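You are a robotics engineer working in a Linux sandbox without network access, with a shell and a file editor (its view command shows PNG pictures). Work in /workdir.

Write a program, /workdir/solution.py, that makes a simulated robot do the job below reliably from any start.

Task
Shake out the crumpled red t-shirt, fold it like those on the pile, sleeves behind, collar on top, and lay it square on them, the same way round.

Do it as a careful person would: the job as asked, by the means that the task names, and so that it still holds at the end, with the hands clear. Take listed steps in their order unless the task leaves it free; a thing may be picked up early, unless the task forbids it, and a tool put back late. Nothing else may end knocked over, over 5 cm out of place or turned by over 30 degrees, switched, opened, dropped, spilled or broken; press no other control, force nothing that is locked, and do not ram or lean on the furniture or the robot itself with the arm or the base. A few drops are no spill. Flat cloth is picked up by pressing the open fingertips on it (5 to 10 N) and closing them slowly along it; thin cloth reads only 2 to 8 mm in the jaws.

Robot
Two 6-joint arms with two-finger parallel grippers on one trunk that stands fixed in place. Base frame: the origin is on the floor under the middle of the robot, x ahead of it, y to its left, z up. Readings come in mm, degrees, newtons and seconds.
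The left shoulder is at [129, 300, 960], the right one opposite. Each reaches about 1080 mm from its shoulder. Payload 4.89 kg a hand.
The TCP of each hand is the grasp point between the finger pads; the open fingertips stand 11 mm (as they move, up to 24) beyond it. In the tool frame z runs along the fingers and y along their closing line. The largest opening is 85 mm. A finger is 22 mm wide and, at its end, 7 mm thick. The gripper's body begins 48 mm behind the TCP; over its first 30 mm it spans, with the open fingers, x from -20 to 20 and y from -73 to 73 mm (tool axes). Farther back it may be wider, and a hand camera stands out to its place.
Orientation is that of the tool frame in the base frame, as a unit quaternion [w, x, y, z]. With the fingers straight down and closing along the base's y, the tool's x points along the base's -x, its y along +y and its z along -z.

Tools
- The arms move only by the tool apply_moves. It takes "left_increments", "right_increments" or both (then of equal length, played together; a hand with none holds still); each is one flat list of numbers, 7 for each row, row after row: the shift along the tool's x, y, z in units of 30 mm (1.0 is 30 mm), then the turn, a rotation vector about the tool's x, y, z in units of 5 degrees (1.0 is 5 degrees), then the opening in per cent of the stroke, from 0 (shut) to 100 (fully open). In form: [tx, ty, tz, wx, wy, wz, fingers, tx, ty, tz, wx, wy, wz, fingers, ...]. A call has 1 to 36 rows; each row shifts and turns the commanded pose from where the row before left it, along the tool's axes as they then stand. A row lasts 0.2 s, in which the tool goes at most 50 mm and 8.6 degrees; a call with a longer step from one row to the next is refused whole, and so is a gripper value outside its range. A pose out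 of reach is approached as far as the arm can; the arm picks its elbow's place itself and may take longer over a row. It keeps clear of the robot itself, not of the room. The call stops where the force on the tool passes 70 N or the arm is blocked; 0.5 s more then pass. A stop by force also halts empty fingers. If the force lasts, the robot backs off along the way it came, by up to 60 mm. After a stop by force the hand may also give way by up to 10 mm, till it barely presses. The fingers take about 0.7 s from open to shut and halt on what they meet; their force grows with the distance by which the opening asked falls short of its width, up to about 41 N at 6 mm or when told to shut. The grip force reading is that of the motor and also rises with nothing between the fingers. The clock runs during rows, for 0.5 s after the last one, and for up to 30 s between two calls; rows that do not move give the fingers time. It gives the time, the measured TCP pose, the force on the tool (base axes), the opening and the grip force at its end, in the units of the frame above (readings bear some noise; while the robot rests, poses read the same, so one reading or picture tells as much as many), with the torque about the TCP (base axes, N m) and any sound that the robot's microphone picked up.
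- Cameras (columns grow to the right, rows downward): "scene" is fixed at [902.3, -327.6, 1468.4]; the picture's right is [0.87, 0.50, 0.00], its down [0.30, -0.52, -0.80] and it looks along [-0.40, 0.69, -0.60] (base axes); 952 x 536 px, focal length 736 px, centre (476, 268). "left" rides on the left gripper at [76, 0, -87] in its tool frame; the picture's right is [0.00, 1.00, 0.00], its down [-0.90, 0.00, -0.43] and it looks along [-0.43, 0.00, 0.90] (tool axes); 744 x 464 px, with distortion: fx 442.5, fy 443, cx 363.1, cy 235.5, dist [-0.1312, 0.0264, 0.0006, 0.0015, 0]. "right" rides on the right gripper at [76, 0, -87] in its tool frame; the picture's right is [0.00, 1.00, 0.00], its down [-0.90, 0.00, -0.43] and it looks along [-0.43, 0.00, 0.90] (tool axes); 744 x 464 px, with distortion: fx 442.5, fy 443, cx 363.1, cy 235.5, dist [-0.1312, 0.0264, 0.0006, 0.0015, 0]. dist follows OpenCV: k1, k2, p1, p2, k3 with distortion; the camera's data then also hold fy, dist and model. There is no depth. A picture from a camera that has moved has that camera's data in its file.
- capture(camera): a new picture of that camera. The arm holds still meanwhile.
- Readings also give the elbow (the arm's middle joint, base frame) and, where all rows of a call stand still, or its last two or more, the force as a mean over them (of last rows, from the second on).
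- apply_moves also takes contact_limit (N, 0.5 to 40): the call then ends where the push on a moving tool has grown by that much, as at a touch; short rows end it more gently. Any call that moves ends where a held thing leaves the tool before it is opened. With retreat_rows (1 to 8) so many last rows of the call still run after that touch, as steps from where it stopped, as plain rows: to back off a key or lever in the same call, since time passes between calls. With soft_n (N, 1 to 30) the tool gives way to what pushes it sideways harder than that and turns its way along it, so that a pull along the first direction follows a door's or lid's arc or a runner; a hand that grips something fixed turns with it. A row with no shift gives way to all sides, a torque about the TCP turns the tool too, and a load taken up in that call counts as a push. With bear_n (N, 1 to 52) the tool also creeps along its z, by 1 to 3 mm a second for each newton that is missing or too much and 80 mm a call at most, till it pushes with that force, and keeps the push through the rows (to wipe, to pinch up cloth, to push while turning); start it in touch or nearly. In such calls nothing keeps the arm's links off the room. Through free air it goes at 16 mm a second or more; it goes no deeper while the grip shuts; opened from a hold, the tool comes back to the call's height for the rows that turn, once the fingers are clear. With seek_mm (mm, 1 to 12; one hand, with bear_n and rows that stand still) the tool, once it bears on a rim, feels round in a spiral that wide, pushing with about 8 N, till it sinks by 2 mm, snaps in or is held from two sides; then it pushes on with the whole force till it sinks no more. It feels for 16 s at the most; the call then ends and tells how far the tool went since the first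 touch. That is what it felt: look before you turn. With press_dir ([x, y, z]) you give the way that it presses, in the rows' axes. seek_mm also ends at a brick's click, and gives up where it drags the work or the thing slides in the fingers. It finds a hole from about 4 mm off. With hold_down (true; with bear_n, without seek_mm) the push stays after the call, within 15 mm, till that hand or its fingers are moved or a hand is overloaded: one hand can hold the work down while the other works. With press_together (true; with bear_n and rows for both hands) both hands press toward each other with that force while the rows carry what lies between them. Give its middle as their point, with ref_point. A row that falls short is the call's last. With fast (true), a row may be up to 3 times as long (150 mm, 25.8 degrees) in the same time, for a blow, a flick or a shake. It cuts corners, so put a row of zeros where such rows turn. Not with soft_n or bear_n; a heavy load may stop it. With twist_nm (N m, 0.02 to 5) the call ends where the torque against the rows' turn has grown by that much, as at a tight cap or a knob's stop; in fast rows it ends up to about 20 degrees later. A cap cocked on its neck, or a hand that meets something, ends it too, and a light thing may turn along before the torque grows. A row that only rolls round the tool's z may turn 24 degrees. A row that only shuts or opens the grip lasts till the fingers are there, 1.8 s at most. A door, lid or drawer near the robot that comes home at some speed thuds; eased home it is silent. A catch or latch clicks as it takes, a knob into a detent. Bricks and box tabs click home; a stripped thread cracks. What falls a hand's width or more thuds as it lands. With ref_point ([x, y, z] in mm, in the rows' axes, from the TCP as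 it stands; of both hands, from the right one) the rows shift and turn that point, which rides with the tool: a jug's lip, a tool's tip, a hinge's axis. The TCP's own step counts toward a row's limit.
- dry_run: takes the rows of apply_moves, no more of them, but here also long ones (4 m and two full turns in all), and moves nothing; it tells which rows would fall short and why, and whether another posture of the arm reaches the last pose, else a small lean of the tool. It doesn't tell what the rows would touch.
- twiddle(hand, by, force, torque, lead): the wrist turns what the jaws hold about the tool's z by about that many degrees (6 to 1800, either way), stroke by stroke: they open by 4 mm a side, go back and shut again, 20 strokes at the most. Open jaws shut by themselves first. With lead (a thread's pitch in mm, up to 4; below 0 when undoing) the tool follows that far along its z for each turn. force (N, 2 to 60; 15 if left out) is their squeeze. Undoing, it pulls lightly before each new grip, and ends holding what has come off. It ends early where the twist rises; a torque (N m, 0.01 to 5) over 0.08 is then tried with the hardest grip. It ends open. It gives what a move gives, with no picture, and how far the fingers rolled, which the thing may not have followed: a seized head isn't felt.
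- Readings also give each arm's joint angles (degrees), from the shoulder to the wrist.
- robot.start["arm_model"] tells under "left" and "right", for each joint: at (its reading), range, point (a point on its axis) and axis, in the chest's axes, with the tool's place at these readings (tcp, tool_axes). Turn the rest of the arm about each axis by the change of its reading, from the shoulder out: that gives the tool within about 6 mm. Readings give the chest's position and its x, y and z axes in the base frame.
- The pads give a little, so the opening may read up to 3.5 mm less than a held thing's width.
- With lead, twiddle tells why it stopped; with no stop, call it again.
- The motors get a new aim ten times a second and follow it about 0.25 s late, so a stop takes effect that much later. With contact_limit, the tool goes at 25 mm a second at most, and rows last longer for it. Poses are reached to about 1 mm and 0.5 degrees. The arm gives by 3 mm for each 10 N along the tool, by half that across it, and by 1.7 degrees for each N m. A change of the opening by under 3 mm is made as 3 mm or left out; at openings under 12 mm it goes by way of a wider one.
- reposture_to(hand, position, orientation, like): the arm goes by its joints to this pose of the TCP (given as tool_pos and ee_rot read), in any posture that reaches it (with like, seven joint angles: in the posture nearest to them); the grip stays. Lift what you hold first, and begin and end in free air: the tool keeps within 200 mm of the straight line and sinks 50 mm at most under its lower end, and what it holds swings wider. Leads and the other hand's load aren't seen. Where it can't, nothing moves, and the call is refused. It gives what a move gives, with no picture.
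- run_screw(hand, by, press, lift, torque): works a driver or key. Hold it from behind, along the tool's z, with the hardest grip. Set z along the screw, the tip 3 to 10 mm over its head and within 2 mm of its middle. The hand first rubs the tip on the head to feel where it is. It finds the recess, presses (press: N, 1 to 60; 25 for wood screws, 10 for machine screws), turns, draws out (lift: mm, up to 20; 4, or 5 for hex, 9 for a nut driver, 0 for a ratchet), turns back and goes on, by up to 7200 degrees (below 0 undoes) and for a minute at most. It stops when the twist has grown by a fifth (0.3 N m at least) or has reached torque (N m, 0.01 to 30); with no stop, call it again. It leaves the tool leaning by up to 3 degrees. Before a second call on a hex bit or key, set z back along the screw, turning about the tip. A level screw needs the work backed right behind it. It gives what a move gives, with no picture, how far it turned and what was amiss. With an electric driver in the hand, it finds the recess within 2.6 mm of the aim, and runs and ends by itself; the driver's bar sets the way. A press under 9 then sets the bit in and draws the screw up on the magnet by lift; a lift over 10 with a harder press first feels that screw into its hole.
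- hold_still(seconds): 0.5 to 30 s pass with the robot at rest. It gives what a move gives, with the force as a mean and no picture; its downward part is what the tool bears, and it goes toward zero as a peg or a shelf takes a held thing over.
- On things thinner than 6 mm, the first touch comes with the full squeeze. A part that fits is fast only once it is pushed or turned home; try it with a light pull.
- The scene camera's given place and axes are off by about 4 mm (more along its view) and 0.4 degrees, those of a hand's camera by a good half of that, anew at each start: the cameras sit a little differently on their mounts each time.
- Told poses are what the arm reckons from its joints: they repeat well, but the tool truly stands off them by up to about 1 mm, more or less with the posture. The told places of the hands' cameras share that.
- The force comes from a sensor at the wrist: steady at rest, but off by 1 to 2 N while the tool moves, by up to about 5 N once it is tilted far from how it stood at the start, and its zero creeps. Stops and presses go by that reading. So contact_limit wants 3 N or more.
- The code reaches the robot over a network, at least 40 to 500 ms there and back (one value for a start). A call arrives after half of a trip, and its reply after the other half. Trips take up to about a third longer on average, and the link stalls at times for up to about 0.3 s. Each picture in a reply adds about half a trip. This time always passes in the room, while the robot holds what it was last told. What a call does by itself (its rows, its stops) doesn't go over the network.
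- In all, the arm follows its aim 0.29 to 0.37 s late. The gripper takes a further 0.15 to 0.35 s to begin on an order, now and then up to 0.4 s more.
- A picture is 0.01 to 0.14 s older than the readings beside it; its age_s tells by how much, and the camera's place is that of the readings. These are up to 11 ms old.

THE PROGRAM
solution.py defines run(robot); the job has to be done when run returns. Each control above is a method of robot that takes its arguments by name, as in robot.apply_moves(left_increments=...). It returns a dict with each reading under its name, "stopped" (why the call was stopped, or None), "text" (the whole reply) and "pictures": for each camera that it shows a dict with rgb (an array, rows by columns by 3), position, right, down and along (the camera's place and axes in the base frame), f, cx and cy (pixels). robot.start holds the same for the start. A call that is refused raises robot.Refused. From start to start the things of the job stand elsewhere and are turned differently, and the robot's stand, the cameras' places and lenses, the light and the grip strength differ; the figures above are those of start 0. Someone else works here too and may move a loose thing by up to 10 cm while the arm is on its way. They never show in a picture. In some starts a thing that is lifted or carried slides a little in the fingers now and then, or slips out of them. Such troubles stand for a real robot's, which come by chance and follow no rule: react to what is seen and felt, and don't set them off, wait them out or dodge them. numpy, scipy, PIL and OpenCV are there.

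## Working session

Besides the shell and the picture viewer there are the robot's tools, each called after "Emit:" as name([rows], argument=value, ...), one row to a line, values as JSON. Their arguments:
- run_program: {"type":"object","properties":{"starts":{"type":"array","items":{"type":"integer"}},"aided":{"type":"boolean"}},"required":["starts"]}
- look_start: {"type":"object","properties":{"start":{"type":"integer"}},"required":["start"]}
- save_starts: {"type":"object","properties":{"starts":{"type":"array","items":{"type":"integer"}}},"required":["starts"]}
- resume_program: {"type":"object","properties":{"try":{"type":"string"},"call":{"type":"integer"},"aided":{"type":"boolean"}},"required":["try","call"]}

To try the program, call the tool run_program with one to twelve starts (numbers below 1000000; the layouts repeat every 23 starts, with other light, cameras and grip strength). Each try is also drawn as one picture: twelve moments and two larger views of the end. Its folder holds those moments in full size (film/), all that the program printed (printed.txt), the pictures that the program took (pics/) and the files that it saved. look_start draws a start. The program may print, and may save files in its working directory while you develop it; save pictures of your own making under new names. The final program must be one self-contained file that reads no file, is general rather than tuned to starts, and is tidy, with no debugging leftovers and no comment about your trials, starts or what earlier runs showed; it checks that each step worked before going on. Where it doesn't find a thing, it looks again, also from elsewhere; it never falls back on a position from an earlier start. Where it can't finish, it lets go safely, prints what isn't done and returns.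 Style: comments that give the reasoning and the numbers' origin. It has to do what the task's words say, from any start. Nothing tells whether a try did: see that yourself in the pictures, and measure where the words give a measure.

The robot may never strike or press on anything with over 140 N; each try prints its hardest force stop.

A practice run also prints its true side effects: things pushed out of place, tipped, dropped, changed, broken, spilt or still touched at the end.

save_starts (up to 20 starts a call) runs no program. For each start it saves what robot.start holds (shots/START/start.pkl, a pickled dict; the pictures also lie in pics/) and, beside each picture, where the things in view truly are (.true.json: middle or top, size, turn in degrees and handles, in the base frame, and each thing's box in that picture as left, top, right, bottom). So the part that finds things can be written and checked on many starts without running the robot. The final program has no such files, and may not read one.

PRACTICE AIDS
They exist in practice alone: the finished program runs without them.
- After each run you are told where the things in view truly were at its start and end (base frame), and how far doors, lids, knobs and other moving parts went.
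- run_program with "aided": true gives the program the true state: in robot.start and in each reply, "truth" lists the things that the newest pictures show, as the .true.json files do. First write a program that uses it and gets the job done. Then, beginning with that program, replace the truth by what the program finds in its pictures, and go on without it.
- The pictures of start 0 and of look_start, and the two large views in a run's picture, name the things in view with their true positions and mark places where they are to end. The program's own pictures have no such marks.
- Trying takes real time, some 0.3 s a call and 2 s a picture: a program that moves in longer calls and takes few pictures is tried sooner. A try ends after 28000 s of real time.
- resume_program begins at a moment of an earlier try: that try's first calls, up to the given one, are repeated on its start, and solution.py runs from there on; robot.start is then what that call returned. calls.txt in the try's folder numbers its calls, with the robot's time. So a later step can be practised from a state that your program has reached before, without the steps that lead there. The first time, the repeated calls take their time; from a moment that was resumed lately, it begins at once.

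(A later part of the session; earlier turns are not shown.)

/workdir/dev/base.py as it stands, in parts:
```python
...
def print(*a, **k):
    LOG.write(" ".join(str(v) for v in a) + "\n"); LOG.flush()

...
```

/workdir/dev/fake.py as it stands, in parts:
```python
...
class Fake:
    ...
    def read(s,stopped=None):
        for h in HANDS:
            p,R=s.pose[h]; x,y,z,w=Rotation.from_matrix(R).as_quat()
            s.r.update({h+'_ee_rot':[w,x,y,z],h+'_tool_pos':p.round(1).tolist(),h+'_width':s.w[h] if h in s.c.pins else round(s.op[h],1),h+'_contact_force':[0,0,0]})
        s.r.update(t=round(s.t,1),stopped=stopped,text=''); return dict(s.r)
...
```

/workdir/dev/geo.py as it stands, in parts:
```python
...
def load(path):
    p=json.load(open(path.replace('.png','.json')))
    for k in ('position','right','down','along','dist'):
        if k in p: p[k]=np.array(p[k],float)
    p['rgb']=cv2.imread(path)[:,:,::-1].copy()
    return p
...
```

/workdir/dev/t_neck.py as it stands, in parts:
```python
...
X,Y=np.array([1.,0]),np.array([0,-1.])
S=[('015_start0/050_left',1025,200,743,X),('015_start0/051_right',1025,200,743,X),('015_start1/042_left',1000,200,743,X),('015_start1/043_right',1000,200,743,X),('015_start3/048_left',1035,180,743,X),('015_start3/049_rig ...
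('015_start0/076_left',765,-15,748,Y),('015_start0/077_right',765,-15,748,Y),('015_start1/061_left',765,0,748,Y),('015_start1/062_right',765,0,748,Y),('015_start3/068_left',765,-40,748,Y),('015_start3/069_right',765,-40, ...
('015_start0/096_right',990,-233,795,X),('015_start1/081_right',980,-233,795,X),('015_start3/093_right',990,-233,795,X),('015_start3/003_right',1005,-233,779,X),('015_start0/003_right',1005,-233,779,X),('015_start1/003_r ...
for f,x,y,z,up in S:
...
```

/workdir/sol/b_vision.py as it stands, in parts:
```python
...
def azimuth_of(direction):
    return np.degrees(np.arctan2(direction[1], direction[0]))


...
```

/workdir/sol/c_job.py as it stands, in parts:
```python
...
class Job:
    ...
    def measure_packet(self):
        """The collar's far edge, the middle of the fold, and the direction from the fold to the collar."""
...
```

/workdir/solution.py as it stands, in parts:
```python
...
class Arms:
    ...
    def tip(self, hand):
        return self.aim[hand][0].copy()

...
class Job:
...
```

```bash
cd /workdir; cat dev/fake.py; cat dev/ff.sh; cat dev/log.py; cat dev/geo.py; cat dev/o.py; ls runs; ls runs/* | head -60
```

```text
"""Offline stand-in: kinematic arms, one-layer projective-dynamics cloth without self-collision, crude renderer."""
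import numpy as np, cv2, json, pickle, sys, os, time
import scipy.sparse as sp
from scipy.spatial import Delaunay
from scipy.spatial.transform import Rotation
ROOT=os.path.dirname(os.path.dirname(os.path.abspath(__file__)))
sys.path.insert(0,ROOT+'/dev'); import geo
M={}; exec(open(ROOT+'/sol/a_motion.py').read(),M)
HANDS=('left','right')
HALF=np.array(json.load(open(ROOT+'/dev/half.json')),float)   # (across, up) from hem middle round to the back of the neck
def mesh(h=24):
    poly=np.vstack([HALF,(HALF*[-1,1])[-2:0:-1]])
    B=[]
    for a,b in zip(poly,np.roll(poly,-1,0)):
        n=max(1,round(np.linalg.norm(b-a)/h)); B+=[a+(b-a)*k/n for k in range(n)]
    P=poly.astype(np.float32)
    I=[(x+(h/2 if j%2 else 0),y) for j,y in enumerate(np.arange(0,760,h*.866)) for x in np.arange(-20*h,20*h,h)]
    I=[p for p in I if cv2.pointPolygonTest(P,(float(p[0]),float(p[1])),True)>h*.55]
    U=np.array(B+I); T=Delaunay(U).simplices
    T=np.array([t for t in T if cv2.pointPolygonTest(P,tuple(map(float,U[t].mean(0))),True)>1])
    return U,T
class Cloth:
    h=0.00666
    def __init__(s):
        s.U,s.T=mesh(); n=s.n=len(s.U)
        ed={}
        for t in s.T:
            for k in range(3): ed.setdefault(tuple(sorted((t[k],t[(k+1)%3]))),[]).append(t[(k+2)%3])
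        E=np.array(list(ed)); m=len(E)
        s.C=sp.csr_matrix((np.tile([1.,-1.],m),E.ravel(),np.arange(0,2*m+1,2)),(m,n)); s.Ct=s.C.T.tocsr()
        s.L=np.linalg.norm(s.C@s.U,axis=1); s.k=45.
        rows=[]
        K=np.zeros((n,n))
        for (a,b),o in ed.items():
            if len(o)==2:
                ix=[a,b,*o]; w=np.linalg.svd(np.c_[s.U[ix]-s.U[a],np.ones(4)].T)[2][-1]
                K[np.ix_(ix,ix)]+=np.outer(w,w)*0.12
        s.K=K+s.k*(s.Ct@s.C).toarray(); s.Ks=sp.csr_matrix(s.K)
        s.X=np.c_[s.U,np.zeros(n)]; s.V=np.zeros((n,3)); s.pins={}; s.factor(); s.xi=np.zeros((n,3))
    def factor(s):
        s.pw=np.zeros(s.n)
        for ix,_ in s.pins.values(): s.pw[ix]=2000
        s.Ai=np.linalg.inv(np.eye(s.n)+s.K+np.diag(s.pw)).astype(np.float32)
    def step(s,targets,ground):
        h=s.h; X=s.X
        v=(s.V+[0,0,-9810*h])*(1-h*1.5)*h
        Pn=np.zeros_like(X)
        for k,(ix,_) in s.pins.items(): Pn[ix]=targets[k]-X[ix]
        gap=X[:,2]-ground(X); c=(gap<12)&(gap>-45)&(s.pw==0); gp=np.maximum(gap[c],-2)
        b0=v-s.Ks@X+s.pw[:,None]*Pn; d=v.copy(); d[c,2]=np.maximum(d[c,2],-gp)
        xi=s.xi; xi[~c]=0
        for it in range(10):
            e=s.C@(X+d); l=np.sqrt((e*e).sum(1)+1e-9); e*=(s.k*np.where(l>s.L,s.L,l+.04*(s.L-l))/l)[:,None]
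            b=b0+s.Ct@e
            d=(s.Ai@(b+xi).astype(np.float32)).astype(float)
            if c.any():
                q=xi[c]; dc=d[c]
                q[:,2]=np.maximum(0,q[:,2]-1.6*(dc[:,2]+gp))
                q[:,:2]-=2.0*dc[:,:2]; t=np.sqrt((q[:,:2]**2).sum(1))+1e-9
                q[:,:2]*=np.minimum(1,2.5*q[:,2]/t)[:,None]; xi[c]=q
        s.X=X+d; s.V=d/h
class Fake:
    class Refused(Exception): pass
    def __init__(s,i,out,aided=True,slip=0,seed=0,mirror=False,shove=False):
        s.out=out; os.makedirs(out,exist_ok=True); s.rng=np.random.default_rng(seed*1000+i); s.slip=slip; s.aided=aided; s.shove=shove
        for f in os.listdir(out): os.remove(out+'/'+f)
        s.start=pickle.load(open(f'{ROOT}/shots/{i}/start.pkl','rb'))
        th={}
        for c in ('left','right','scene'):
            for t in json.load(open(f'{ROOT}/shots/{i}/pics/000_{c}.true.json'))['things']: th[t['name'],t['centre'][2]>760]=t
        s.pile=np.array(th.get(('folded red t-shirt',True),{'centre':[851,-333 if i in(14,15,17,20) else -233,769]})['centre'],float); sh=[t for k,t in th.items() if k[0]=='red t-shirt'][0]
        s.ty=(s.pile[1]-167,s.pile[1]+1033); s.r={k:v for k,v in s.start.items() if k not in('pictures','arm_model')}; s.t=0; s.n=0
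        s.pose={}; s.op={}
        for h in HANDS:
            w,x,y,z=s.r[h+'_ee_rot']; s.pose[h]=(np.array(s.r[h+'_tool_pos'],float),Rotation.from_quat([x,y,z,w]).as_matrix()); s.op[h]=85.
        s.cam={k:dict(v) for k,v in s.start['pictures'].items()}; s.rel={}; s.rays={}
        for k,p in s.cam.items():
            for a in('position','right','down','along'): p[a]=np.array(p[a],float)
            A=np.array([p['right'],p['down'],p['along']]).T
            H,W=p['rgb'].shape[:2]; uv=np.stack(np.meshgrid(np.arange(W),np.arange(H)),-1).astype(float)
            if 'dist' in p: p['dist']=np.array(p['dist'],float)
            s.rays[k]=(geo.rays(p,uv)@A).astype(np.float32)
            if k in HANDS: q,R=s.pose[k]; s.rel[k]=(R.T@(p['position']-q),R.T@A)
        c=s.c=Cloth(); s.w={h:0 for h in HANDS}
        # heap: the flat shirt wound round its middle, with the hem corner left flat
        A=np.array(sh['own_corners'][0][:2]); cen=np.array(sh['centre'][:2]); bis=np.arctan2(*(cen-A)[::-1])+np.radians(51)
        sg=-1 if mirror else 1
        u=(c.U-[sg*HALF[1,0],0])*[-sg,1]; a=(u[:,0]+u[:,1])/2**.5; b=(u[:,0]-u[:,1])/2**.5*sg
        tri=lambda x,lo,hi:hi-np.abs((x-lo)%(2*(hi-lo))-(hi-lo))
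        r=np.hypot(a,b); q=np.c_[np.where(a<190,a,tri(a,60,190)),tri(b,-190,70)]
        q[:,1]=np.where(a>70,q[:,1],b); dd=q-[125,-60]; rr=np.linalg.norm(dd,axis=1); q=np.where(((rr>105)&(r>75))[:,None],[125,-60]+dd*(105/np.maximum(rr,1))[:,None],q)
        Rz=np.array([[np.cos(bis),-np.sin(bis)],[np.sin(bis),np.cos(bis)]])
        c.X=np.c_[A+(q-[10,0])@Rz.T,742+np.clip(r-80,0,None)*.08]; s.sleep=True; s.warn=set()
        s.corner=[np.linalg.norm(c.U-p,axis=1).argmin() for p in ([sg*HALF[1,0],0],[-sg*HALF[1,0],0],[-sg*400,600],[sg*400,600],HALF[-1])]
        if aided: s.start['truth']=s.truth()
    def ideal(s,stage,mid):
        c=s.c; u,v=c.U.T; c.V[:]=0; z=np.full(c.n,742.)
        tip=s.pose['left'][0]+24*s.pose['left'][1][:,2]
        if stage==1:
            d=np.array([-.572,.821]); n=np.array([.821,.572]); q=c.U-[215,15]
            c.X=np.c_[tip[0]-np.where(q@n<0,-q@n*.75,q@n*.3),tip[1]-q@d*.9,z]
        if stage==2:
            x=660+672-v; c.X=np.c_[np.minimum(x,1020),mid+u*.97,z]
        if stage==3: c.X=np.c_[np.minimum(890+u,1060),mid+325-v,z]
        if stage==4: c.X=np.c_[773+np.where(abs(u)>143,np.sign(u)*286-u,u),mid+325-v,z+3*(abs(u)<143)]
        if stage==5:
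            n,d=mid; l=np.array([-d[1],d[0]]); back=672-v; back=np.where(back>355,710-back,back)
            c.X=np.c_[n-np.outer(back,d)+np.outer(u,l),z+3*(672-v<355)]
        if stage==6: c.X=np.c_[np.maximum(420+v,588),mid+u,z-np.maximum(168-v,0)]
        s.frozen=True
    def truth(s):
        P=s.c.X[s.corner].round().tolist()
        return [dict(name='red t-shirt',centre=s.c.X.mean(0).round().tolist(),own_corners=P[:4],neck=P[4],lies_open=0),dict(name='folded red t-shirt',centre=s.pile.tolist(),yaw=-90,size=[286,372,20])]
    def ground(s,X):
        g=np.where((X[:,0]>590)&(X[:,1]>s.ty[0]),742.,0)
        return np.where((abs(X[:,0]-s.pile[0]+8)<178)&(abs(X[:,1]-s.pile[1])<143),781.,g)
    def sim(s,new,dt):
        c=s.c; n=max(1,round(dt/c.h)); old=dict(s.pose); s.t+=dt
        for k in range(n):
            if s.sleep and not c.pins or getattr(s,'frozen',0): break
            f=(k+1)/n; tg={}
            for h,(ix,loc) in c.pins.items():
                (p,R),(p2,R2)=old[h],new.get(h,old[h]); tg[h]=(p+loc@R.T)*(1-f)+(p2+loc@R2.T)*f
            c.step(tg,s.ground)
        s.sleep=not c.pins and (s.sleep or np.percentile(abs(c.V),98)<15)
        s.pose.update(new)
    def jaws(s,h,op):
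        c=s.c; p,R=s.pose[h]; was=s.op[h]; s.op[h]=op
        if op<s.__dict__.setdefault('top',{}).get(h,85)-1e-6 and op>0.5: return
        if op>0.5:
            s.top[h]=op
            if h in c.pins and op>8: del c.pins[h]; c.factor(); s.sleep=False
        elif was>0.5:
            o=s.top.get(h,85); s.top[h]=0; l=(c.X-p)@R
            onsurf=p[2]+24*R[2,2]<s.ground((p+24*R[:,2])[None])[0]+12
            m=(abs(l[:,0])<(18 if onsurf else 16))&(abs(l[:,1])<max(o/2,16))&(l[:,2]>-45)&(l[:,2]<(45 if onsurf else 30))
            ix=np.flatnonzero(m)
            if not onsurf and len(ix): ix=ix[np.linalg.norm(c.U[ix]-c.U[ix[c.U[ix,0].argmin()]],axis=1)<70]
            if len(ix):
                loc=l[ix].copy(); loc[:,2]=np.minimum(loc[:,2],24)-(np.maximum(o/2-abs(loc[:,1]),0) if onsurf else 0); loc[:,1]=0
                c.pins[h]=(ix,loc); c.factor(); s.frozen=False
                from scipy.cluster.hierarchy import fclusterdata
                s.w[h]=(4 if onsurf else 2.5)*(fclusterdata(c.U[ix],60,'distance').max() if len(ix)>1 else 1)
    def check(s,h):
        p,R=s.pose[h]; j,sl,b=M['arm_state'](h,p+24*R[:,2],R[None]); j=np.degrees(j[0]); b=b[0]; r=M['BALL_RADII']
        o=HANDS[h=='left']; p2,R2=s.pose[o]; b2=M['arm_state'](o,p2+24*R2[:,2],R2[None])[2][0]
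        gap=(np.linalg.norm(b[:,None]-b2,axis=-1)-r[:,None]-r).min()
        for k,v in dict(reach=sl[0]<-1,roll=abs(j[5])>175,sing=abs(j[4])>72,wall=(b[:,1]+r).max()>s.ty[1],arms=gap<10,low=(b[:-2,2]-r[:-2]-s.ground(b[:-2])).min()<-2,tip=p[2]+24*R[2,2]<s.ground((p+24*R[:,2])[None])[0]-7).items():
            if v and (s.n,h,k) not in s.warn: s.warn.add((s.n,h,k)); sys.stderr.write(f'  WARN call {s.n} {h} {k} {(p+24*R[:,2]).round()} j={j.round()} slack={sl[0]:.0f} gap={gap:.0f}\n')
    def read(s,stopped=None):
        for h in HANDS:
            p,R=s.pose[h]; x,y,z,w=Rotation.from_matrix(R).as_quat()
            s.r.update({h+'_ee_rot':[w,x,y,z],h+'_tool_pos':p.round(1).tolist(),h+'_width':s.w[h] if h in s.c.pins else round(s.op[h],1),h+'_contact_force':[0,0,0]})
        s.r.update(t=round(s.t,1),stopped=stopped,text=''); return dict(s.r)
    def apply_moves(s,fast=False,contact_limit=None,bear_n=None,press_dir=None,**k):
        s.n+=1; rows={h:np.reshape(k[h+'_increments'],(-1,7)) for h in HANDS if h+'_increments' in k}
        n=len(next(iter(rows.values()))); assert all(len(r)==n for r in rows.values()) and 1<=n<=36
        for r in rows.values():
            if (np.linalg.norm(r[:,:3],axis=1)*30>(150 if fast else 50)).any() or (np.linalg.norm(r[:,3:6],axis=1)*5>(25.8 if fast else 8.6)).any() or (r[:,6]<0).any() or (r[:,6]>100).any(): raise s.Refused('row too long')
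        stop=None
        for j in range(n):
            new={}
            for h,r in rows.items():
                p,R=s.pose[h]; new[h]=(p+R@r[j,:3]*30,R@Rotation.from_rotvec(r[j,3:6]*5,degrees=True).as_matrix())
            s.sim(new,0.2)
            for h,r in rows.items(): s.jaws(h,r[j,6]*.85); s.check(h)
            for h in list(s.c.pins):
                if s.slip and s.pose[h][0][2]>850 and s.rng.random()<s.slip: del s.c.pins[h]; s.c.factor(); s.sleep=False; stop='slipped'; sys.stderr.write(f'  SLIP {h} call {s.n}\n')
            if contact_limit:
                for h in rows:
                    p,R=s.pose[h]; tp=p+24*R[:,2]
                    if tp[2]-11*abs(R[2,0])<s.ground(tp[None])[0]+1.5: stop='touch'
                if len(s.c.pins)==2 and len(rows)==2:
                    (a,la),(b,lb)=s.c.pins['left'],s.c.pins['right']
                    if (np.linalg.norm(s.c.X[a][:,None]-s.c.X[b],axis=-1)-np.linalg.norm(s.c.U[a][:,None]-s.c.U[b],axis=-1)).max()>4: stop='touch'
            if stop: break
        s.sim({},0.8); s.snap()
        return s.read(stop)
    def hold_still(s,seconds): s.n+=1; s.sim({},seconds+.3); return s.read()
    def snap(s):
        al=np.array([-.55,.25,-.5]); al/=np.linalg.norm(al); ri=np.cross(al,[0,0,1.]); ri/=np.linalg.norm(ri)
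        p=dict(position=np.array([780,100,1050])-al*1900,along=al,right=ri,down=np.cross(al,ri),f=560,cx=230,cy=190)
        im=np.full((380,460,3),200,np.uint8)
        cv2.fillConvexPoly(im,geo.project(p,[[590,s.ty[0],740],[1290,s.ty[0],740],[1290,s.ty[1],740],[590,s.ty[1],740]]).astype(np.int32),(110,150,190))
        s.draw(im,p,True); cv2.putText(im,f'{s.n} t={s.t:.0f}',(3,14),0,.5,(0,0,0),1); geo.save(f'{s.out}/v{s.n:03d}.png',im)
    def draw(s,im,p,arms,skip=None):
        def poly(P,col):
            uv=geo.project(p,P)
            if (uv>-5000).all() and (abs(uv)<5000).all(): cv2.fillPoly(im,[(uv*16).astype(np.int32)],col,cv2.LINE_AA,4)
        top=[(-178,143)]+[(y-HALF[:,1].max()+174,x) for x,y in HALF if x<=143 and y>300]
        top=top[:1]+[(np.interp(143,HALF[::-1][:5,0],HALF[::-1][:5,1])-HALF[:,1].max()+174,143)]+top[1:]; top+=[(a,-b) for a,b in top[::-1]]
        for z in (742,760,779): poly([[s.pile[0]-5+a,s.pile[1]+b,z] for a,b in top],(190,55,65) if z==779 else (150,40,50))
        X=s.c.X; T=s.c.T; nr=np.cross(X[T[:,1]]-X[T[:,0]],X[T[:,2]]-X[T[:,0]]); nr/=np.linalg.norm(nr,axis=1)[:,None]+1e-9
        cen=X[T].mean(1); items=[]; uv=geo.project(p,X); uc=s.c.U[T].mean(1)
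        dist=np.linalg.norm(cen-p['position'],axis=1)-np.where(cen[:,2]<800,uc[:,1]*.03,0); sh=.7+.3*abs(nr[:,2])
        front=((p['position']-cen)*nr).sum(1)>0; neck=np.hypot(uc[:,0],uc[:,1]-HALF[:,1].max())<85
        for k in range(len(T)):
            if (abs(uv[T[k]])<4000).all(): items.append((dist[k],0,(uv[T[k]]*16).astype(np.int32),tuple(float(v)*sh[k]*(.7 if front[k] and neck[k] else 1) for v in (195,55,68))))
        for h in HANDS:
            q,R=s.pose[h]; b=M['arm_state'](h,q+24*R[:,2],R[None])[2][0]; r=M['BALL_RADII']
            L=list(zip(b[:-2],r[:-2]*.9)) if h!=skip else []
            o=s.op[h]/2+5
            L+=[(q+R@[0,sg*(o+max(0,-z-15)*.5),z],9) for sg in(-1,1) for z in np.arange(-45,16 if o<40 else 6,5)]
            for c,rad in L:
                d=(c-p['position'])@p['along']; u=geo.project(p,c)
                if d>20 and (abs(u)<4000).all(): items.append((np.linalg.norm(c-p['position']),1,(tuple(int(v) for v in u),int(rad*p['f']/d)),(60,60,60) if h=='left' else (90,90,90)))
        for d,kind,g,col in sorted(items,key=lambda i:-i[0]):
            if kind: cv2.circle(im,g[0],g[1],col,-1)
            else: cv2.fillConvexPoly(im,g,col,cv2.LINE_8,4)
    def capture(s,camera):
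        s.n+=1; s.sim({},.45); p=dict(s.cam[camera])
        if camera in HANDS:
            q,R=s.pose[camera]; o,A=s.rel[camera]; p['position']=q+R@o; p['right'],p['down'],p['along']=(R@A).T
        d=s.rays[camera]@np.array([p['right'],p['down'],p['along']],np.float32); t=(740-p['position'][2])/np.minimum(d[...,2],-1e-6)
        x=p['position'][0]+t*d[...,0]; y=p['position'][1]+t*d[...,1]
        im=np.full(d.shape[:2]+(3,),(170,172,160),np.uint8); im[(x>590)&(x<1290)&(y>s.ty[0])&(y<s.ty[1])]=(110,150,185)
        s.draw(im,p,True,camera); p['rgb']=im; geo.save(f'{s.out}/{s.n:03d}_{camera}.png',im)
        json.dump({k:(v.tolist() if hasattr(v,'tolist') else v) for k,v in p.items() if k!='rgb'},open(f'{s.out}/{s.n:03d}_{camera}.json','w'))
        r=dict(stopped=None,text='',pictures={camera:p})
        if s.aided: r['truth']=s.truth()
        return r
if __name__=='__main__':
    opts=dict(a.split('=') for a in sys.argv[1:] if '=' in a); opts={k:eval(v) for k,v in opts.items()}
    src=open(ROOT+'/solution.py').read()
    for i in [a for a in sys.argv[1:] if '=' not in a]:
        t=time.time(); out=f'{ROOT}/out/f{i}'; f=Fake(int(i),out,**opts); os.chdir(out); G={}; exec(compile(src,'solution.py','exec'),G); G['run'](f)
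        X=f.c.X; print(f'start {i}: t={f.t:.0f} real={time.time()-t:.0f} x {np.percentile(X[:,0]-f.pile[0],[0,100]).round()} y {np.percentile(X[:,1]-f.pile[1],[0,100]).round()} neck {(X[f.corner[4]]-f.pile).round()}',flush=True)
#!/bin/bash
# usage: ff.sh "starts" options...
S=$1; shift
echo $S | tr ' ' '\n' | xargs -P2 -I{} sh -c "OPENBLAS_NUM_THREADS=1 python3 dev/fake.py {} $* > out/f{}.txt 2>&1"
for s in $S; do echo "== $s"; cat out/f$s.txt; grep -v "^\[\|pic \|^{" out/f$s/log.txt | cut -c1-260; done

import time, traceback, builtins
LOG = open("log.txt", "w"); T0 = time.time()
def note(*a):
    LOG.write(" ".join(np.array2string(v.round(), separator=",", max_line_width=999).replace(" ", "").replace(".", "").replace("\n", "") if isinstance(v, np.ndarray) else str(v) for v in a) + "\n"); LOG.flush()
class Logged:
    def __init__(s, robot):
        s.robot, s.start, s.Refused, s.n, s.truth = robot, robot.start, robot.Refused, 0, None
        s.keep(robot.start)
    def keep(s, r):
        for t in r.get("truth") or []:
            if t["name"] == "red t-shirt": s.truth = t; return True
    def who(s):
        return "/".join(f.name for f in traceback.extract_stack() if f.filename.endswith("solution.py") and f.name not in ("who", "show", "apply_moves", "hold_still", "play", "move", "shift", "run", "<module>", "capture", "picture", "<listcomp>", "do"))
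    def show(s, r, n):
        s.n += 1
        extra = [l for l in r["text"].split("\n") if l and not any(k in l for k in ("_pos", "_rot", "_force", "mean force", "torque", "width", "joint angles", "elbow", "chest", "allow a turn")) and not l.startswith("t:")]
        note(f"[{s.n} t={r['t']} r={time.time()-T0:.0f} n={n}]", s.who(), *[v for h in HANDS for v in (h[0].upper(), np.array(r[h + '_tool_pos']), r[h + '_width'], np.array(r[h + '_contact_force']))], r["stopped"] or "", *extra)
        return r
    def apply_moves(s, **k):
        return s.show(s.robot.apply_moves(**k), len(k.get("left_increments") or k["right_increments"]) // 7)
    def hold_still(s, **k):
        return s.show(s.robot.hold_still(**k), 0)
    def capture(s, **k):
        r = s.robot.capture(**k); s.n += 1
        if s.keep(r): note(f"  {s.n} pic", k["camera"], np.array(s.truth["own_corners"]), np.array(s.truth["neck"]), s.truth.get("lies_open"), s.truth.get("top_z"), np.array(s.truth.get("corners", [0])))
        else: note(f"  {s.n} pic", k["camera"])
        return r
_move = Arms.move
def move(self, *a, **k):
    self.fault = 0
    try: return _move(self, *a, **k)
    finally:
        if self.fault > 0: note("   FAULT", round(self.fault, 1))
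Arms.move = move
import numpy as np, cv2, json, pickle
def load(path):
    p=json.load(open(path.replace('.png','.json')))
    for k in ('position','right','down','along','dist'):
        if k in p: p[k]=np.array(p[k],float)
    p['rgb']=cv2.imread(path)[:,:,::-1].copy()
    return p
def project(p,P):
    P=np.asarray(P,float)
    d=P-p['position']
    z=d@p['along']; zz=np.where(z>1e-3,z,1e-3)
    x=d@p['right']/zz; y=d@p['down']/zz
    ok=(z>1)
    if 'dist' in p:
        k1,k2,p1,p2,k3=p['dist']; r2=x*x+y*y
        ok&=r2<1.6
        s=1+k1*r2+k2*r2*r2+k3*r2**3
        x,y=x*s+2*p1*x*y+p2*(r2+2*x*x), y*s+p1*(r2+2*y*y)+2*p2*x*y
    u=p['cx']+p['f']*x; v=p['cy']+p.get('fy',p['f'])*y
    return np.stack([np.where(ok,u,-1e4),np.where(ok,v,-1e4)],-1)
def rays(p,uv):
    uv=np.asarray(uv,float); sh=uv.shape[:-1]
    K=np.array([[p['f'],0,p['cx']],[0,p.get('fy',p['f']),p['cy']],[0,0,1.]])
    n=cv2.undistortPointsIter(uv.reshape(-1,1,2),K,p.get('dist',np.zeros(5)),None,None,(3,30,1e-6)).reshape(*sh,2)
    d=n[...,:1]*p['right']+n[...,1:]*p['down']+p['along']
    return d/np.linalg.norm(d,axis=-1,keepdims=True)
def onplane(p,uv,z):
    d=rays(p,uv); t=(z-p['position'][2])/d[...,2]
    return p['position']+d*t[...,None]
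def ortho(p,z,x0=1400,x1=450,y0=950,y1=-550,res=1.5):
    xs=np.arange(x0,x1,-res); ys=np.arange(y0,y1,-res)
    X,Y=np.meshgrid(xs,ys,indexing='ij')
    uv=project(p,np.stack([X,Y,np.full_like(X,z)],-1)).astype(np.float32)
    return cv2.remap(p['rgb'],uv[...,0],uv[...,1],cv2.INTER_LINEAR)
def grid(im,x0=1400,y0=950,res=1.5,step=100):
    im=np.ascontiguousarray(im)
    for x in range(0,2000,step):
        r=int((x0-x)/res)
        if 0<=r<im.shape[0]:
            im[r,::4]=(255,255,0); cv2.putText(im,str(x),(0,r-2),0,0.4,(255,255,0),1)
    for y in range(-1000,1500,step):
        c=int((y0-y)/res)
        if 0<=c<im.shape[1]:
            im[::4,c]=(255,255,0); cv2.putText(im,str(y),(c+1,10),0,0.4,(255,255,0),1)
    return im
def save(n,im): cv2.imwrite(n,np.ascontiguousarray(im[:,:,::-1]))
import sys; sys.path.insert(0,'dev'); import geo, numpy as np, cv2
# usage: o.py out res cols  file:x0:x1:y0:y1[:z] ...
out,res,cols=sys.argv[1],float(sys.argv[2]),int(sys.argv[3]); ims=[]
for a in sys.argv[4:]:
    f,*n=a.split(':'); n=list(map(float,n)); z=n[4] if len(n)>4 else 743
    im=geo.ortho(geo.load(f),z,n[1],n[0],n[3],n[2],res).astype(float)
    im=np.clip((im-20)*1.35,0,255).astype(np.uint8)
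    im=np.ascontiguousarray(im)
    for x in range(400,1400,50):
        r=int((n[1]-x)/res)
        if 0<=r<im.shape[0]:
            im[r,::8]=(255,255,0)
            if x%100==0: cv2.putText(im,str(x),(0,r-2),0,0.4,(255,255,0),1)
    for y in range(-700,1000,50):
        c=int((n[3]-y)/res)
        if 0<=c<im.shape[1]:
            im[::8,c]=(255,255,0)
            if y%100==0: cv2.putText(im,str(y),(c+1,10),0,0.4,(255,255,0),1)
    cv2.putText(im,f.split('/')[1][4:]+' '+f.split('/')[-1][:-4],(40,im.shape[0]-6),0,0.45,(0,255,255),1)
    ims.append(im)
H=max(i.shape[0] for i in ims); W=max(i.shape[1] for i in ims)
ims=[np.pad(i,((0,H-i.shape[0]),(0,W-i.shape[1]+4),(0,0))) for i in ims]
while len(ims)%cols: ims.append(np.zeros_like(ims[0]))
geo.save(out,np.vstack([np.hstack(ims[i:i+cols]) for i in range(0,len(ims),cols)]))
002_start1
004_start0
005_start0
006_start0
007_start1
007_start12
007_start20
007_start3
007_start5
007_start7
007_start8
007_start9
008_start0
008_start1
008_start20
008_start3
008_start7
008_start8
009_start0
009_start1
009_start20
009_start3
009_start7
009_start8
010_start0
010_start1
010_start20
010_start3
010_start7
010_start8
011_start0
011_start1
011_start20
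011_start3
011_start7
011_start8
012_start0
012_start1
012_start3
013_start8
014_start0
014_start1
014_start20
014_start3
014_start7
014_start8
015_start0
015_start1
015_start3
runs/002_start1:
pics

runs/004_start0:
calls.txt
film
film.png
pics
printed.txt
solution.py

runs/005_start0:
calls.txt
film
film.png
pics
printed.txt
solution.py

runs/006_start0:
calls.txt
film
film.png
pics
printed.txt
solution.py

runs/007_start1:
calls.txt
film
film.png
pics
printed.txt
solution.py

runs/007_start12:
calls.txt
film
film.png
pics
printed.txt
solution.py

runs/007_start20:
calls.txt
film
film.png
pics
printed.txt
solution.py

runs/007_start3:
calls.txt
film
film.png
pics
printed.txt
solution.py

runs/007_start5:
```

```bash
cd /workdir; cat dev/e7.py; cat dev/t_heap.py
```

```text
TABLE = 740.0
HALF_WIDTH, LENGTH, SLEEVE = 225.0, 672.0, 357.0
DOWN = wish(z=-0.3 * EZ)
ACROSS = wish(y=1.5 * EY, z=-0.3 * EZ)


def looking(azimuth=0.0, tilt=0.0, roll=0.0):
    return 3 * frame(azimuth, tilt, roll)


def fit_line(points):
    vx, vy, x0, y0 = cv2.fitLine(points.astype(np.float32), cv2.DIST_HUBER, 2.0, 0.01, 0.01).ravel().astype(float)
    direction = np.array([vx, vy]) * np.sign((points[-1] - points[0]) @ [vx, vy])
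    return np.array([x0, y0]), direction, np.percentile(abs((points - [x0, y0]) @ [-vy, vx]), 90)


def crossing(mask, origin, direction, reach=750.0):
    run = np.arange(-reach, reach, 1.0)
    inside = run[largest(lookup(mask, origin + np.outer(run, direction)))]
    return (inside[0], inside[-1]) if len(inside) else (0.0, 0.0)


class Job:
    def __init__(self, robot, v):
        self.robot, self.v = robot, v
        self.arms = Arms(robot)
        self.ideal = robot.robot.ideal if type(robot.robot).__name__ == 'Fake' else (lambda *a: 0)

    def clearance(self, balls):
        x, y, z = np.moveaxis(balls, -1, 0)
        over_pile = (abs(x - self.pile[0]) < 186 + BALL_RADII) & (abs(y - self.pile[1]) < 143 + BALL_RADII)
        below = np.where(over_pile, 779.0, np.where(x > self.front - BALL_RADII, TABLE, 0.0))
        gaps = np.minimum(self.wall - y, self.back - x) - 25
        gaps[:, :-2] = np.minimum(gaps, z - below - 5)[:, :-2]
        return (gaps - BALL_RADII).min(1)

    def view(self, **places):
        ways = {}
        for h, p in places.items():
            self.arms.opening[h] = STROKE
            ways[h] = [Way(p if len(p) == 3 else at(p, 1290), looking())]
        self.arms.move(**ways)
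        return [self.arms.picture(h) for h in places]

    def survey(self):
        pictures = self.view(left=(650, 300), right=(630, -200))
        red, bare = map_of(pictures, TABLE)
        top = largest(morph(red | bare, cv2.MORPH_OPEN, 60))
        rows, columns = np.flatnonzero(top.sum(1) > 150), np.flatnonzero(top.sum(0) > 100)
        self.front, self.back, self.wall = MAP_X[rows[0]], MAP_X[rows[-1]], MAP_Y[columns[-1]]
        red, _ = map_of(pictures[1:], 775)
        m = largest(morph(red & (MAP[..., 1] < self.wall - 860), cv2.MORPH_OPEN, 100))
        lo, hi = MAP[m].min(0), MAP[m].max(0)
        self.pile = np.array([lo[0] + 189, (lo[1] + hi[1]) / 2])
        note("room", self.front, self.back, self.wall, self.pile, lo, hi)
        self.arms.clearance = self.clearance

    def pinch(self, spots, opening=42.0, thick=3.3, press=1.3):
        arms, v = self.arms, self.v
        for attempt in range(2):
            ways = {}
            for h, (xy, wishes) in spots.items():
                arms.opening[h] = opening
                ways[h] = [Way(at(xy, TABLE + 80), wishes), Way(at(xy, TABLE + 16), 2 * wishes, 40, level=True)][attempt:]
            arms.move(**ways)
            for h in spots:
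                if not arms.shift({h: np.outer(-3.0 * np.arange(1, 8), EZ)}, contact_limit=4):
                    raise Setback("no touch")
            jaws = np.array([1, 0.7, 0.35, 0]) * opening
            shifts = {}
            for h in spots:
                axes = arms.axes(h)
                note("   pinch", h, arms.tip(h), "z", axes[:, 2] * 100, "x", axes[:, 0] * 100)
                shifts[h] = np.outer(-press - attempt + (tip_reach(opening) - tip_reach(jaws)) * axes[2, 2], EZ)
            arms.shift(shifts, jaws)
            arms.holding |= set(spots)
            spots = {h: spot for h, spot in spots.items() if arms.width(h) < thick}
            if not spots or attempt:
                break
            arms.holding -= set(spots)
            arms.shift({h: [0.1 * EZ, 0.2 * EZ, 1.5 * EZ, 10 * EZ] for h in spots}, [opening * 0.4, opening * 0.8, opening, opening])
            opening += 8
        arms.check_hold()

    def let_go(self, hands, opening=40.0):
        arms = self.arms
        arms.holding -= set(hands)
        shifts = {}
        for h in hands:
            back = -arms.axes(h)[:, 2]
            lift = EZ * abs(arms.axes(h)[2, 1]) * opening / 2
            shifts[h] = [lift / 2, lift, lift + 0.1 * EZ, lift + 25 * back + 3 * EZ, lift + 60 * back + 20 * EZ]
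        arms.shift(shifts, [opening / 2] + [opening] * 4)

    def shake(self, hands, way=-90 * EZ, times=2):
        self.arms.shift({h: [way, way, 0 * way, 0 * way] * times for h in hands})

    def carry(self, path, middle, span, wishes=ACROSS, rise=0.0, **options):
        """path rows: x, z, step"""
        return self.arms.move(**{h: [Way((p[0], middle + SIDE[h] * span / 2, p[1] + SIDE[h] * rise / 2), wishes + (p[3] if len(p) > 3 else 0), p[2]) for p in path] for h in HANDS}, **options)

    def span(self):
        return np.linalg.norm(self.arms.tip("left") - self.arms.tip("right"))

    def tighten(self, longest, force=4, slack=12):
        arms = self.arms
        more = unit(arms.tip("left") - arms.tip("right")) * (longest - self.span()) / 2
        arms.shift({h: np.outer(np.arange(1, 21) / 20, SIDE[h] * more) for h in HANDS}, contact_limit=force)
        note("taut", self.span())
        return self.span() - slack

    def truth(self):
        t = self.robot.truth
        return np.array(t["own_corners"], float), np.array(t["neck"], float)

    def cloth(self, pictures, height=TABLE + 3):
        red, bare = map_of(pictures, height)
        return largest(red & (MAP[..., 1] > self.pile[1] + 158) & (MAP[..., 0] > self.front - 20))

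    def corner(self, h, p, inward):
        close = np.cross(EZ, at(inward, 0))
        close *= np.sign(close @ np.cross(EZ, at(p, 0) - BASE[h]))
        return {h: (p[:2], wish(y=close, z=-0.5 * EZ))}

    def take_first_corner(self):
        oc, _ = self.truth(); c = np.array(self.robot.truth["centre"])
        inward = heading(np.degrees(np.arctan2(*(c - oc[0])[1::-1])) + 51)
        self.pinch(self.corner("left", oc[0] + 17 * inward, inward))

    def take_second_corner(self):
        arms, v = self.arms, self.v
        arms.opening["right"] = STROKE
        top = np.array([760, self.pile[1] + 440, 1600])
        way = unit(at(top - BASE["right"], 0))
        w = wish(z=3 * way, x=-2 * EZ)
        target = top - v["depth"] * EZ
        arms.move(left=[Way(arms.tip("left") + [-20, 0, 150], step=70), Way(top, step=100)], right=[Way(arms.tip("right")), Way(target - 330 * way + 60 * EZ, w)])
        self.shake(["left"], times=1)
        arms.picture("right")
        arms.move(right=[Way(target - 150 * way, w), Way(target + 25 * way, w, 60)])
        arms.shift({"right": [EZ * 0.1, EZ * 0.2]}, [30, 0])
        arms.holding.add("right")
        arms.check_hold()
        span = self.span() - 15
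        for attempt in range(2):
            mid = self.pile[1] + 630 - span / 2
            self.carry([(700, 1380, 80)], mid, span)
            self.shake(HANDS, -70 * EZ, 1)
            self.carry([(610, 1260, 70), (620, 1170, 45), (1020, 810, 45)], mid, span)
            self.let_go(["right"], 50)
            self.ideal(1, mid)
            border = outline(self.cloth(self.view(right=(620, self.pile[1] + 260, 1230))))
            oc, _ = self.truth()
            cs = corners_of(border)
            tip, inward, angle = min(cs, key=lambda c: np.linalg.norm(c[0] - oc[1, :2]))
            note("B", tip, angle, oc[1], "dist", np.linalg.norm(tip - arms.tip("left")[:2]))
            if np.linalg.norm(tip - oc[1, :2]) < 30:
                break
            tip, inward, angle = min([c for c in cs if c[0][0] > 600], key=lambda c: c[0][0])
            self.pinch(self.corner("right", tip + 32 * inward, inward))
            span = self.span()
        else:
            raise Setback("no B")
        self.pinch(self.corner("right", tip + v["bin"] * inward, inward), 50, 3.3, 2.3)

    def pair(self, poses, span, along, x_axis, **options):
        """poses: (middle point, step[, azimuth of the line from the right hand to the left[, lean]])"""
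        ways = {h: [] for h in HANDS}
        for p in poses:
            line = heading(p[2] if len(p) > 2 else along)
            for h in HANDS:
                ways[h].append(Way(np.array(p[0]) + SIDE[h] * span / 2 * line, wish(x=1.5 * x_axis[h] * line) + (p[3] if len(p) > 3 else DOWN), p[1]))
        return self.arms.move(**ways, **options)

    def shake_out(self):
        arms, v = self.arms, self.v
        mid = max(self.pile[1] + 400, 130)
        arms.move(**{h: [Way(arms.tip(h) + [0, 0, 120], step=70), Way((760, mid + SIDE[h] * 180, 1470), ACROSS, 90)] for h in HANDS})
        span = self.tighten(470)
        self.carry([(760, 1470, 40)], mid, span)
        self.shake(HANDS, -v["shake"] * EX)
        z = TABLE + LENGTH + 25
        far = 1000
        while not arms.reaches("right", Way((far + 8, mid - span / 2, z))): far -= 5
        note("throw from", far)
        self.carry([(far, z, 50)], mid, span)
        t = v["throw"]
        rows = [[-t * k, 0, 0] for k in np.arange(1, 8) / 7] + [[-t, 0, 0]] + [[-t / 2, 0, 0], [0, 0, 0], [0, 0, -20], [0, 0, -80], [-20, 0, -150], [-70, 0, -220]]
        arms.shift({h: np.array(rows, float) for h in HANDS})
        arms.picture("scene")
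        self.carry([(v["hemx"] + 130, 900, 60), (v["hemx"], 775, 45)], mid, span)
        arms.picture("scene")
        self.let_go(HANDS)
        self.ideal(6, mid)
        self.mid = mid

    def fold_in_half(self):
        arms, v = self.arms, self.v
        mid = self.mid
        cloth = self.cloth(self.view(left=(660, mid + 200, 1290), right=(640, mid - 200, 1220)))
        cells = MAP[cloth]
        end = cells[abs(cells[:, 1] - mid) < 100, 0].max()
        xs = np.arange(max(self.front + 16, end - 440), end - 320, 2.0)
        seams = np.array([[f(cells[abs(cells[:, 0] - x) < 1.5, 1]) for f in (np.max, np.min)] for x in xs])
        point, up, wobble = fit_line(np.c_[xs, seams.mean(1)])
        border = outline(cloth)
        try:
            neck, up2, error = find_collar(border, np.array([end, mid]), [1, 0])
        except Setback:
            neck, up2, error = np.array([end, mid]), up, 99
        note("body", point, up * 100, wobble, "width", np.percentile(seams[:, 0] - seams[:, 1], [0, 50, 100]), "collar", end, neck, up2 * 100, error)
        up = unit(np.array([end, mid]) - point) if error > 4 else unit(neck - point)
        middle = point + up * (end - v["half"] - point[0]) / up[0]
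        right, left = crossing(cloth, middle, left_of(up))
        if middle[0] < self.front + 30 or not 380 < left - right < 480: raise Setback("half line")
        spots = {"left": middle + (left - v["jin"]) * left_of(up), "right": middle + (right + v["jin"]) * left_of(up)}
        self.pinch({h: (p, wish(x=-1.5 * at(left_of(up), 0), z=-EZ)) for h, p in spots.items()}, v["jop"], 3.3, 2.0)
        span = self.span()
        x_axis = {h: -1 for h in HANDS}
        ridge = v["jop"] / 2
        hang = v["half"] - ridge
        high = TABLE + hang + 110
        self.pair([(at(middle, 870), 50), (at((760, mid), high), 70)], span - 10, 90, x_axis)
        span = self.tighten(span + 70, 3, 8)
        self.pair([(at((760, mid), high), 40)], span, 90, x_axis)
        if v["shake2"]: self.shake(HANDS, -v["shake2"] * EX)
        arms.picture("scene")
        y = max(self.pile[1] + 143 + 15, -85)
        x = 765
        self.pair([(at((x, y + 60), high), 60, 30), (at((x, y), high), 50, 0)], span, 0, x_axis)
        arms.picture("scene")
        top = TABLE + hang + 15
        end = y + hang + 15 + v["drag"]
        lean = wish(z=2 * unit(-1.3 * EY - EZ))
        self.pair([(at((x, y), top), 30), (at((x, end - 150), TABLE + 165), 45), (at((x, end - 45), TABLE + 55), 45, 0, lean), (at((x, end), TABLE + 18), 25, 0, lean)], span, 0, x_axis)
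        self.let_go(HANDS, 30)
        self.packet = np.array([x, end - hang]), np.array([0.0, -1.0])
        self.ideal(5, self.packet)

    def fold_onto_pile(self):
        arms, v = self.arms, self.v
        neck, up = self.packet
        c = neck - 178 * up
        pictures = self.view(left=(650, c[1] + 200, 1270), right=(630, c[1] - 170, 1200))
        cloth = self.cloth(pictures, TABLE + 8)
        border = outline(cloth)
        local = (border - neck) @ np.array([up, left_of(up)]).T
        fold = border[(local[:, 0] < -280) & (abs(local[:, 1]) < 160)]
        point, along, wobble = fit_line(fold)
        up = left_of(along) * np.sign(left_of(along) @ up)
        cells = MAP[cloth]
        seam = np.median([crossing(cloth, point + k * up, left_of(up))[1] for k in range(30, 80, 10)])
        centre = point + (seam - HALF_WIDTH) * left_of(up)
        length = ((cells - centre) @ up)[abs((cells - centre) @ left_of(up)) < 90].max()
        try:
            neck, up2, error = find_collar(border, centre + length * up, up)
        except Setback:
            neck, up2, error = centre + length * up, up, 99
        note("packet", self.packet[0], "fold", centre, up * 100, wobble, "length", length, "collar", neck, up2 * 100, error, "off", (neck - centre) @ left_of(up))
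        if error > 3.5: neck = centre + length * up
        side = 1
        a, b = v["in"]
        x_axis = dict(left=1, right=1)
        spots = {"right": neck + 141 * left_of(up) - a * up, "left": centre + 141 * left_of(up) + b * up}
        self.pinch({h: (p, wish(x=-1.5 * x_axis[h] * at(up, 0), z=-EZ)) for h, p in spots.items()}, v["hop"], v["thick"], v["press2"])
        span = self.span() * 1.02
        a0 = np.degrees(np.arctan2(up[1], up[0])) + 180
        ridge = v["hop"] / 2
        top = 781.0
        x = self.pile[0] - 5 + (b - a) / 2
        fall = 143 + SLEEVE - ridge
        c = (spots["left"] + spots["right"]) / 2
        def spot(t, h): return np.array([x, self.pile[1] + side * (141 - t), top + h])
        turn = 282 - ridge + v["extra"]
        t0 = 282 + turn - fall
        self.pair([(at(c, 880), 40, a0)], span, 180, x_axis)
        arms.picture("scene")
        self.pair([(at(c, top + fall + 50), 60, a0), (spot(t0 - 40, fall + 70), 60, 180)], span, 180, x_axis)
        self.shake(HANDS, v["shake3"] * side * EY)
        arms.picture("scene")
        self.pair([(spot(t0 - 40, fall + 50), 40), (spot(t0 - 40, fall + 45), 40), (spot(t0 - 40, fall + 40), 40), (spot(272, turn + 10), 45)], span, 180, x_axis)
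        arms.picture("right")
        lean = wish(z=2 * unit(-1.3 * side * EY - EZ))
        self.pair([(spot(ridge + 38, 62), 45, 180, lean), (spot(ridge - 7, 26), 25, 180, lean)], span, 180, x_axis)
        for h in HANDS: note("   end", h, "z", arms.axes(h)[:, 2] * 100, "x", arms.axes(h)[:, 0] * 100)
        self.let_go(HANDS, 30)
        py = self.pile[1]
        self.view(left=(700, py + 380, 1150), right=(660, py, 1200))

BASEV = dict(depth=660, shake=90, bin=30, press=1.3, throw=200, hemx=440, half=362, jin=24, jop=48, shake2=50, drag=10, hop=54, thick=4.6, press2=3.0, extra=38, shake3=50)
BASEV["in"] = (82, 35)
VARS = {(867, 195): dict(), (853, 131): dict(throw=260, shake2=0, drag=35, hop=62, hemx=400), (894, 215): dict(throw=150, shake2=80, drag=0, hop=48, press2=4.0, extra=25)}
STAGES = ["survey", "take_first_corner", "take_second_corner", "shake_out", "fold_in_half", "fold_onto_pile"]

def run(robot):
    robot = Logged(robot)
    c = np.array(robot.truth["own_corners"][0][:2])
    job = Job(robot, {**BASEV, **VARS[min(VARS, key=lambda k: np.linalg.norm(k - c))]})
    note(job.v)
    try:
        for stage in STAGES:
            getattr(job, stage)()
    except Exception:
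        note(traceback.format_exc())
        for c in ("scene", "left", "right"): robot.capture(camera=c)
import sys,glob,json,time; sys.path.insert(0,'dev'); import geo
exec(open('sol/a_motion.py').read()); exec(open('sol/b_vision.py').read())
for r in sorted(glob.glob('runs/014_*')+glob.glob('runs/007_*')+glob.glob('runs/015_*')+glob.glob('runs/011_*')):
    i=int(r.split('start')[1])
    P=[geo.load(f'{r}/pics/{c}.png') for c in ('002_left','003_right')]
    sh=[t for c in ('left','right','scene') for t in json.load(open(f'shots/{i}/pics/000_{c}.true.json'))['things'] if t['name']=='red t-shirt'][0]
    c=np.array(sh['centre'][:2]); A=np.array(sh['own_corners'][0][:2])
    pile=find_pile(P[1]); t=time.time()
    m=largest(map_of(P,743)[0]&(np.linalg.norm(MAP-c,axis=-1)<260)); b=outline(m)
    cs=sorted([rate_corner(P,b,tip,inw) for tip,inw,ang in corners_of(b) if ang<135],key=lambda c:c[0])
    a=[c for c in cs if np.linalg.norm(c[1]-A)<22][0]
    print(r[5:],'pile',pile and (pile[0].round().tolist(),float(round(azimuth_of(pile[1]),1))),f'{time.time()-t:.1f}s',' | '.join(f"{'A' if c is a else ''} {c[0]:.1f}" for c in cs[:4]),'  truth in corner frame',local(A,a[1],a[2]).round())
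```

```bash
cd /workdir; cat > dev/t_job.py <<'EOF'
import sys,glob,json,time,pickle; sys.path.insert(0,'dev'); import geo
src=''.join(open(f'sol/{n}.py').read() for n in ('a_motion','b_vision','c_job'))
exec(compile(src,'solution.py','exec'))
class Stop(Exception): pass
class R:
    class Refused(Exception): pass
    def __init__(s,i): s.start=pickle.load(open(f'shots/{i}/start.pkl','rb'))
def job(i,run):
    j=Job(R(i)); j.q=[]
    def look(**places):
        if not j.q: raise Stop('no more pictures '+str(places))
        out=[geo.load(f'runs/{run}/pics/{j.q.pop(0)}.png') for h in places]
        return out
    j.look=look
    def pinch(spots,*a): print('   pinch',{h:s[0].round() for h,s in spots.items()}); raise Stop()
    j.pinch=pinch
    def pc(hand,tip,inward,*a): print('   corner',hand,tip.round(),round(azimuth_of(inward))); raise Stop()
    j.pinch_corner=pc
    return j
def do(j,name,pics):
    j.q=list(pics); t=time.time()
    try: r=getattr(j,name)(); print('  ',name,'->',r)
    except Stop as e: print('  ',name,'stop',e)
    except Setback as e: print('  ',name,'SETBACK',e)
    print(f'      {time.time()-t:.1f}s')
D={0:('024_right',('050_left','051_right'),('076_left','077_right'),('095_left','096_right'),(753,-14)),
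   1:('023_right',('042_left','043_right'),('061_left','062_right'),('080_left','081_right'),(806,-1)),
   3:('022_right',('048_left','049_right'),('068_left','069_right'),('092_left','093_right'),(781,-40))}
if __name__=='__main__':
  for i,(B,flat,half,end,neck) in D.items():
    print('start',i); j=job(i,f'015_start{i}')
    do(j,'take_first_corner',['002_left','003_right']); print('   ',j.front,j.back,j.wall,j.pile,j.lane)
    j.arms.aim['left']=(np.array([1020,399,810.]),j.arms.aim['left'][1])
    do(j,'take_second_corner',[B])
    do(j,'fold_in_half',flat)
    j.packet=np.array([765,-75+20.])
    j.q=list(half); 
    try: print('   packet',[v.round(2) for v in j.measure_packet()],'true neck',neck)
    except (Stop,Setback) as e: print('   packet',repr(e))
    do(j,'fold_onto_pile',half)
    do(j,'inspect',end); print('   ',j.undone)
EOF
python3 dev/t_job.py
```

```text
start 0
   corner left [875. 191.] 170
   take_first_corner stop 
      0.6s
    590.0 1290.0 796.0 (array([ 843.24863059, -229.43670289]), array([0.99996293, 0.00861216])) 170.5632971082814
   corner right [752. 139.] -5
   take_second_corner stop 
      0.1s
   pinch {'right': array([675.,  -5.]), 'left': array([664., 381.])}
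   fold_in_half stop 
      0.2s
   packet [array([753.03,  -7.71]), array([771.14, 314.98]), array([-0.02, -1.  ])] true neck (753, -14)
   pinch {'right': array([901.,  67.]), 'left': array([916., 276.])}
   fold_onto_pile stop 
      0.3s
   inspect -> None
      0.2s
    None
start 1
   corner left [857. 122.] 155
   take_first_corner stop 
      0.6s
    590.0 1288.0 788.0 (array([ 843.41284092, -232.3599885 ]), array([ 0.99999708, -0.00241238])) 167.64001150405966
   corner right [700. 222.] -21
   take_second_corner stop 
      0.1s
   fold_in_half SETBACK the shirt's middle lies too near the table's edge
      0.2s
   packet [array([805.14,   1.18]), array([788.95, 322.05]), array([-0.02, -1.  ])] true neck (806, -1)
   pinch {'right': array([953.,  76.]), 'left': array([934., 284.])}
   fold_onto_pile stop 
      0.3s
   inspect -> None
      0.2s
    the folded shirt lies 32 mm off the pile
start 3
   corner left [903. 211.] -174
   take_first_corner stop 
      0.6s
    588.0 1292.0 790.0 (array([ 844.06950844, -230.80206695]), array([0.99999702, 0.00244511])) 169.1979330535978
   corner right [729. 146.] -9
   take_second_corner stop 
      0.1s
   pinch {'right': array([677., -22.]), 'left': array([674., 378.])}
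   fold_in_half stop 
      0.2s
   packet [array([777.04, -40.68]), array([780.79, 294.43]), array([-0.06, -1.  ])] true neck (781, -40)
   pinch {'right': array([927.,  29.]), 'left': array([925., 251.])}
   fold_onto_pile stop 
      0.3s
   inspect -> None
      0.2s
    None
```

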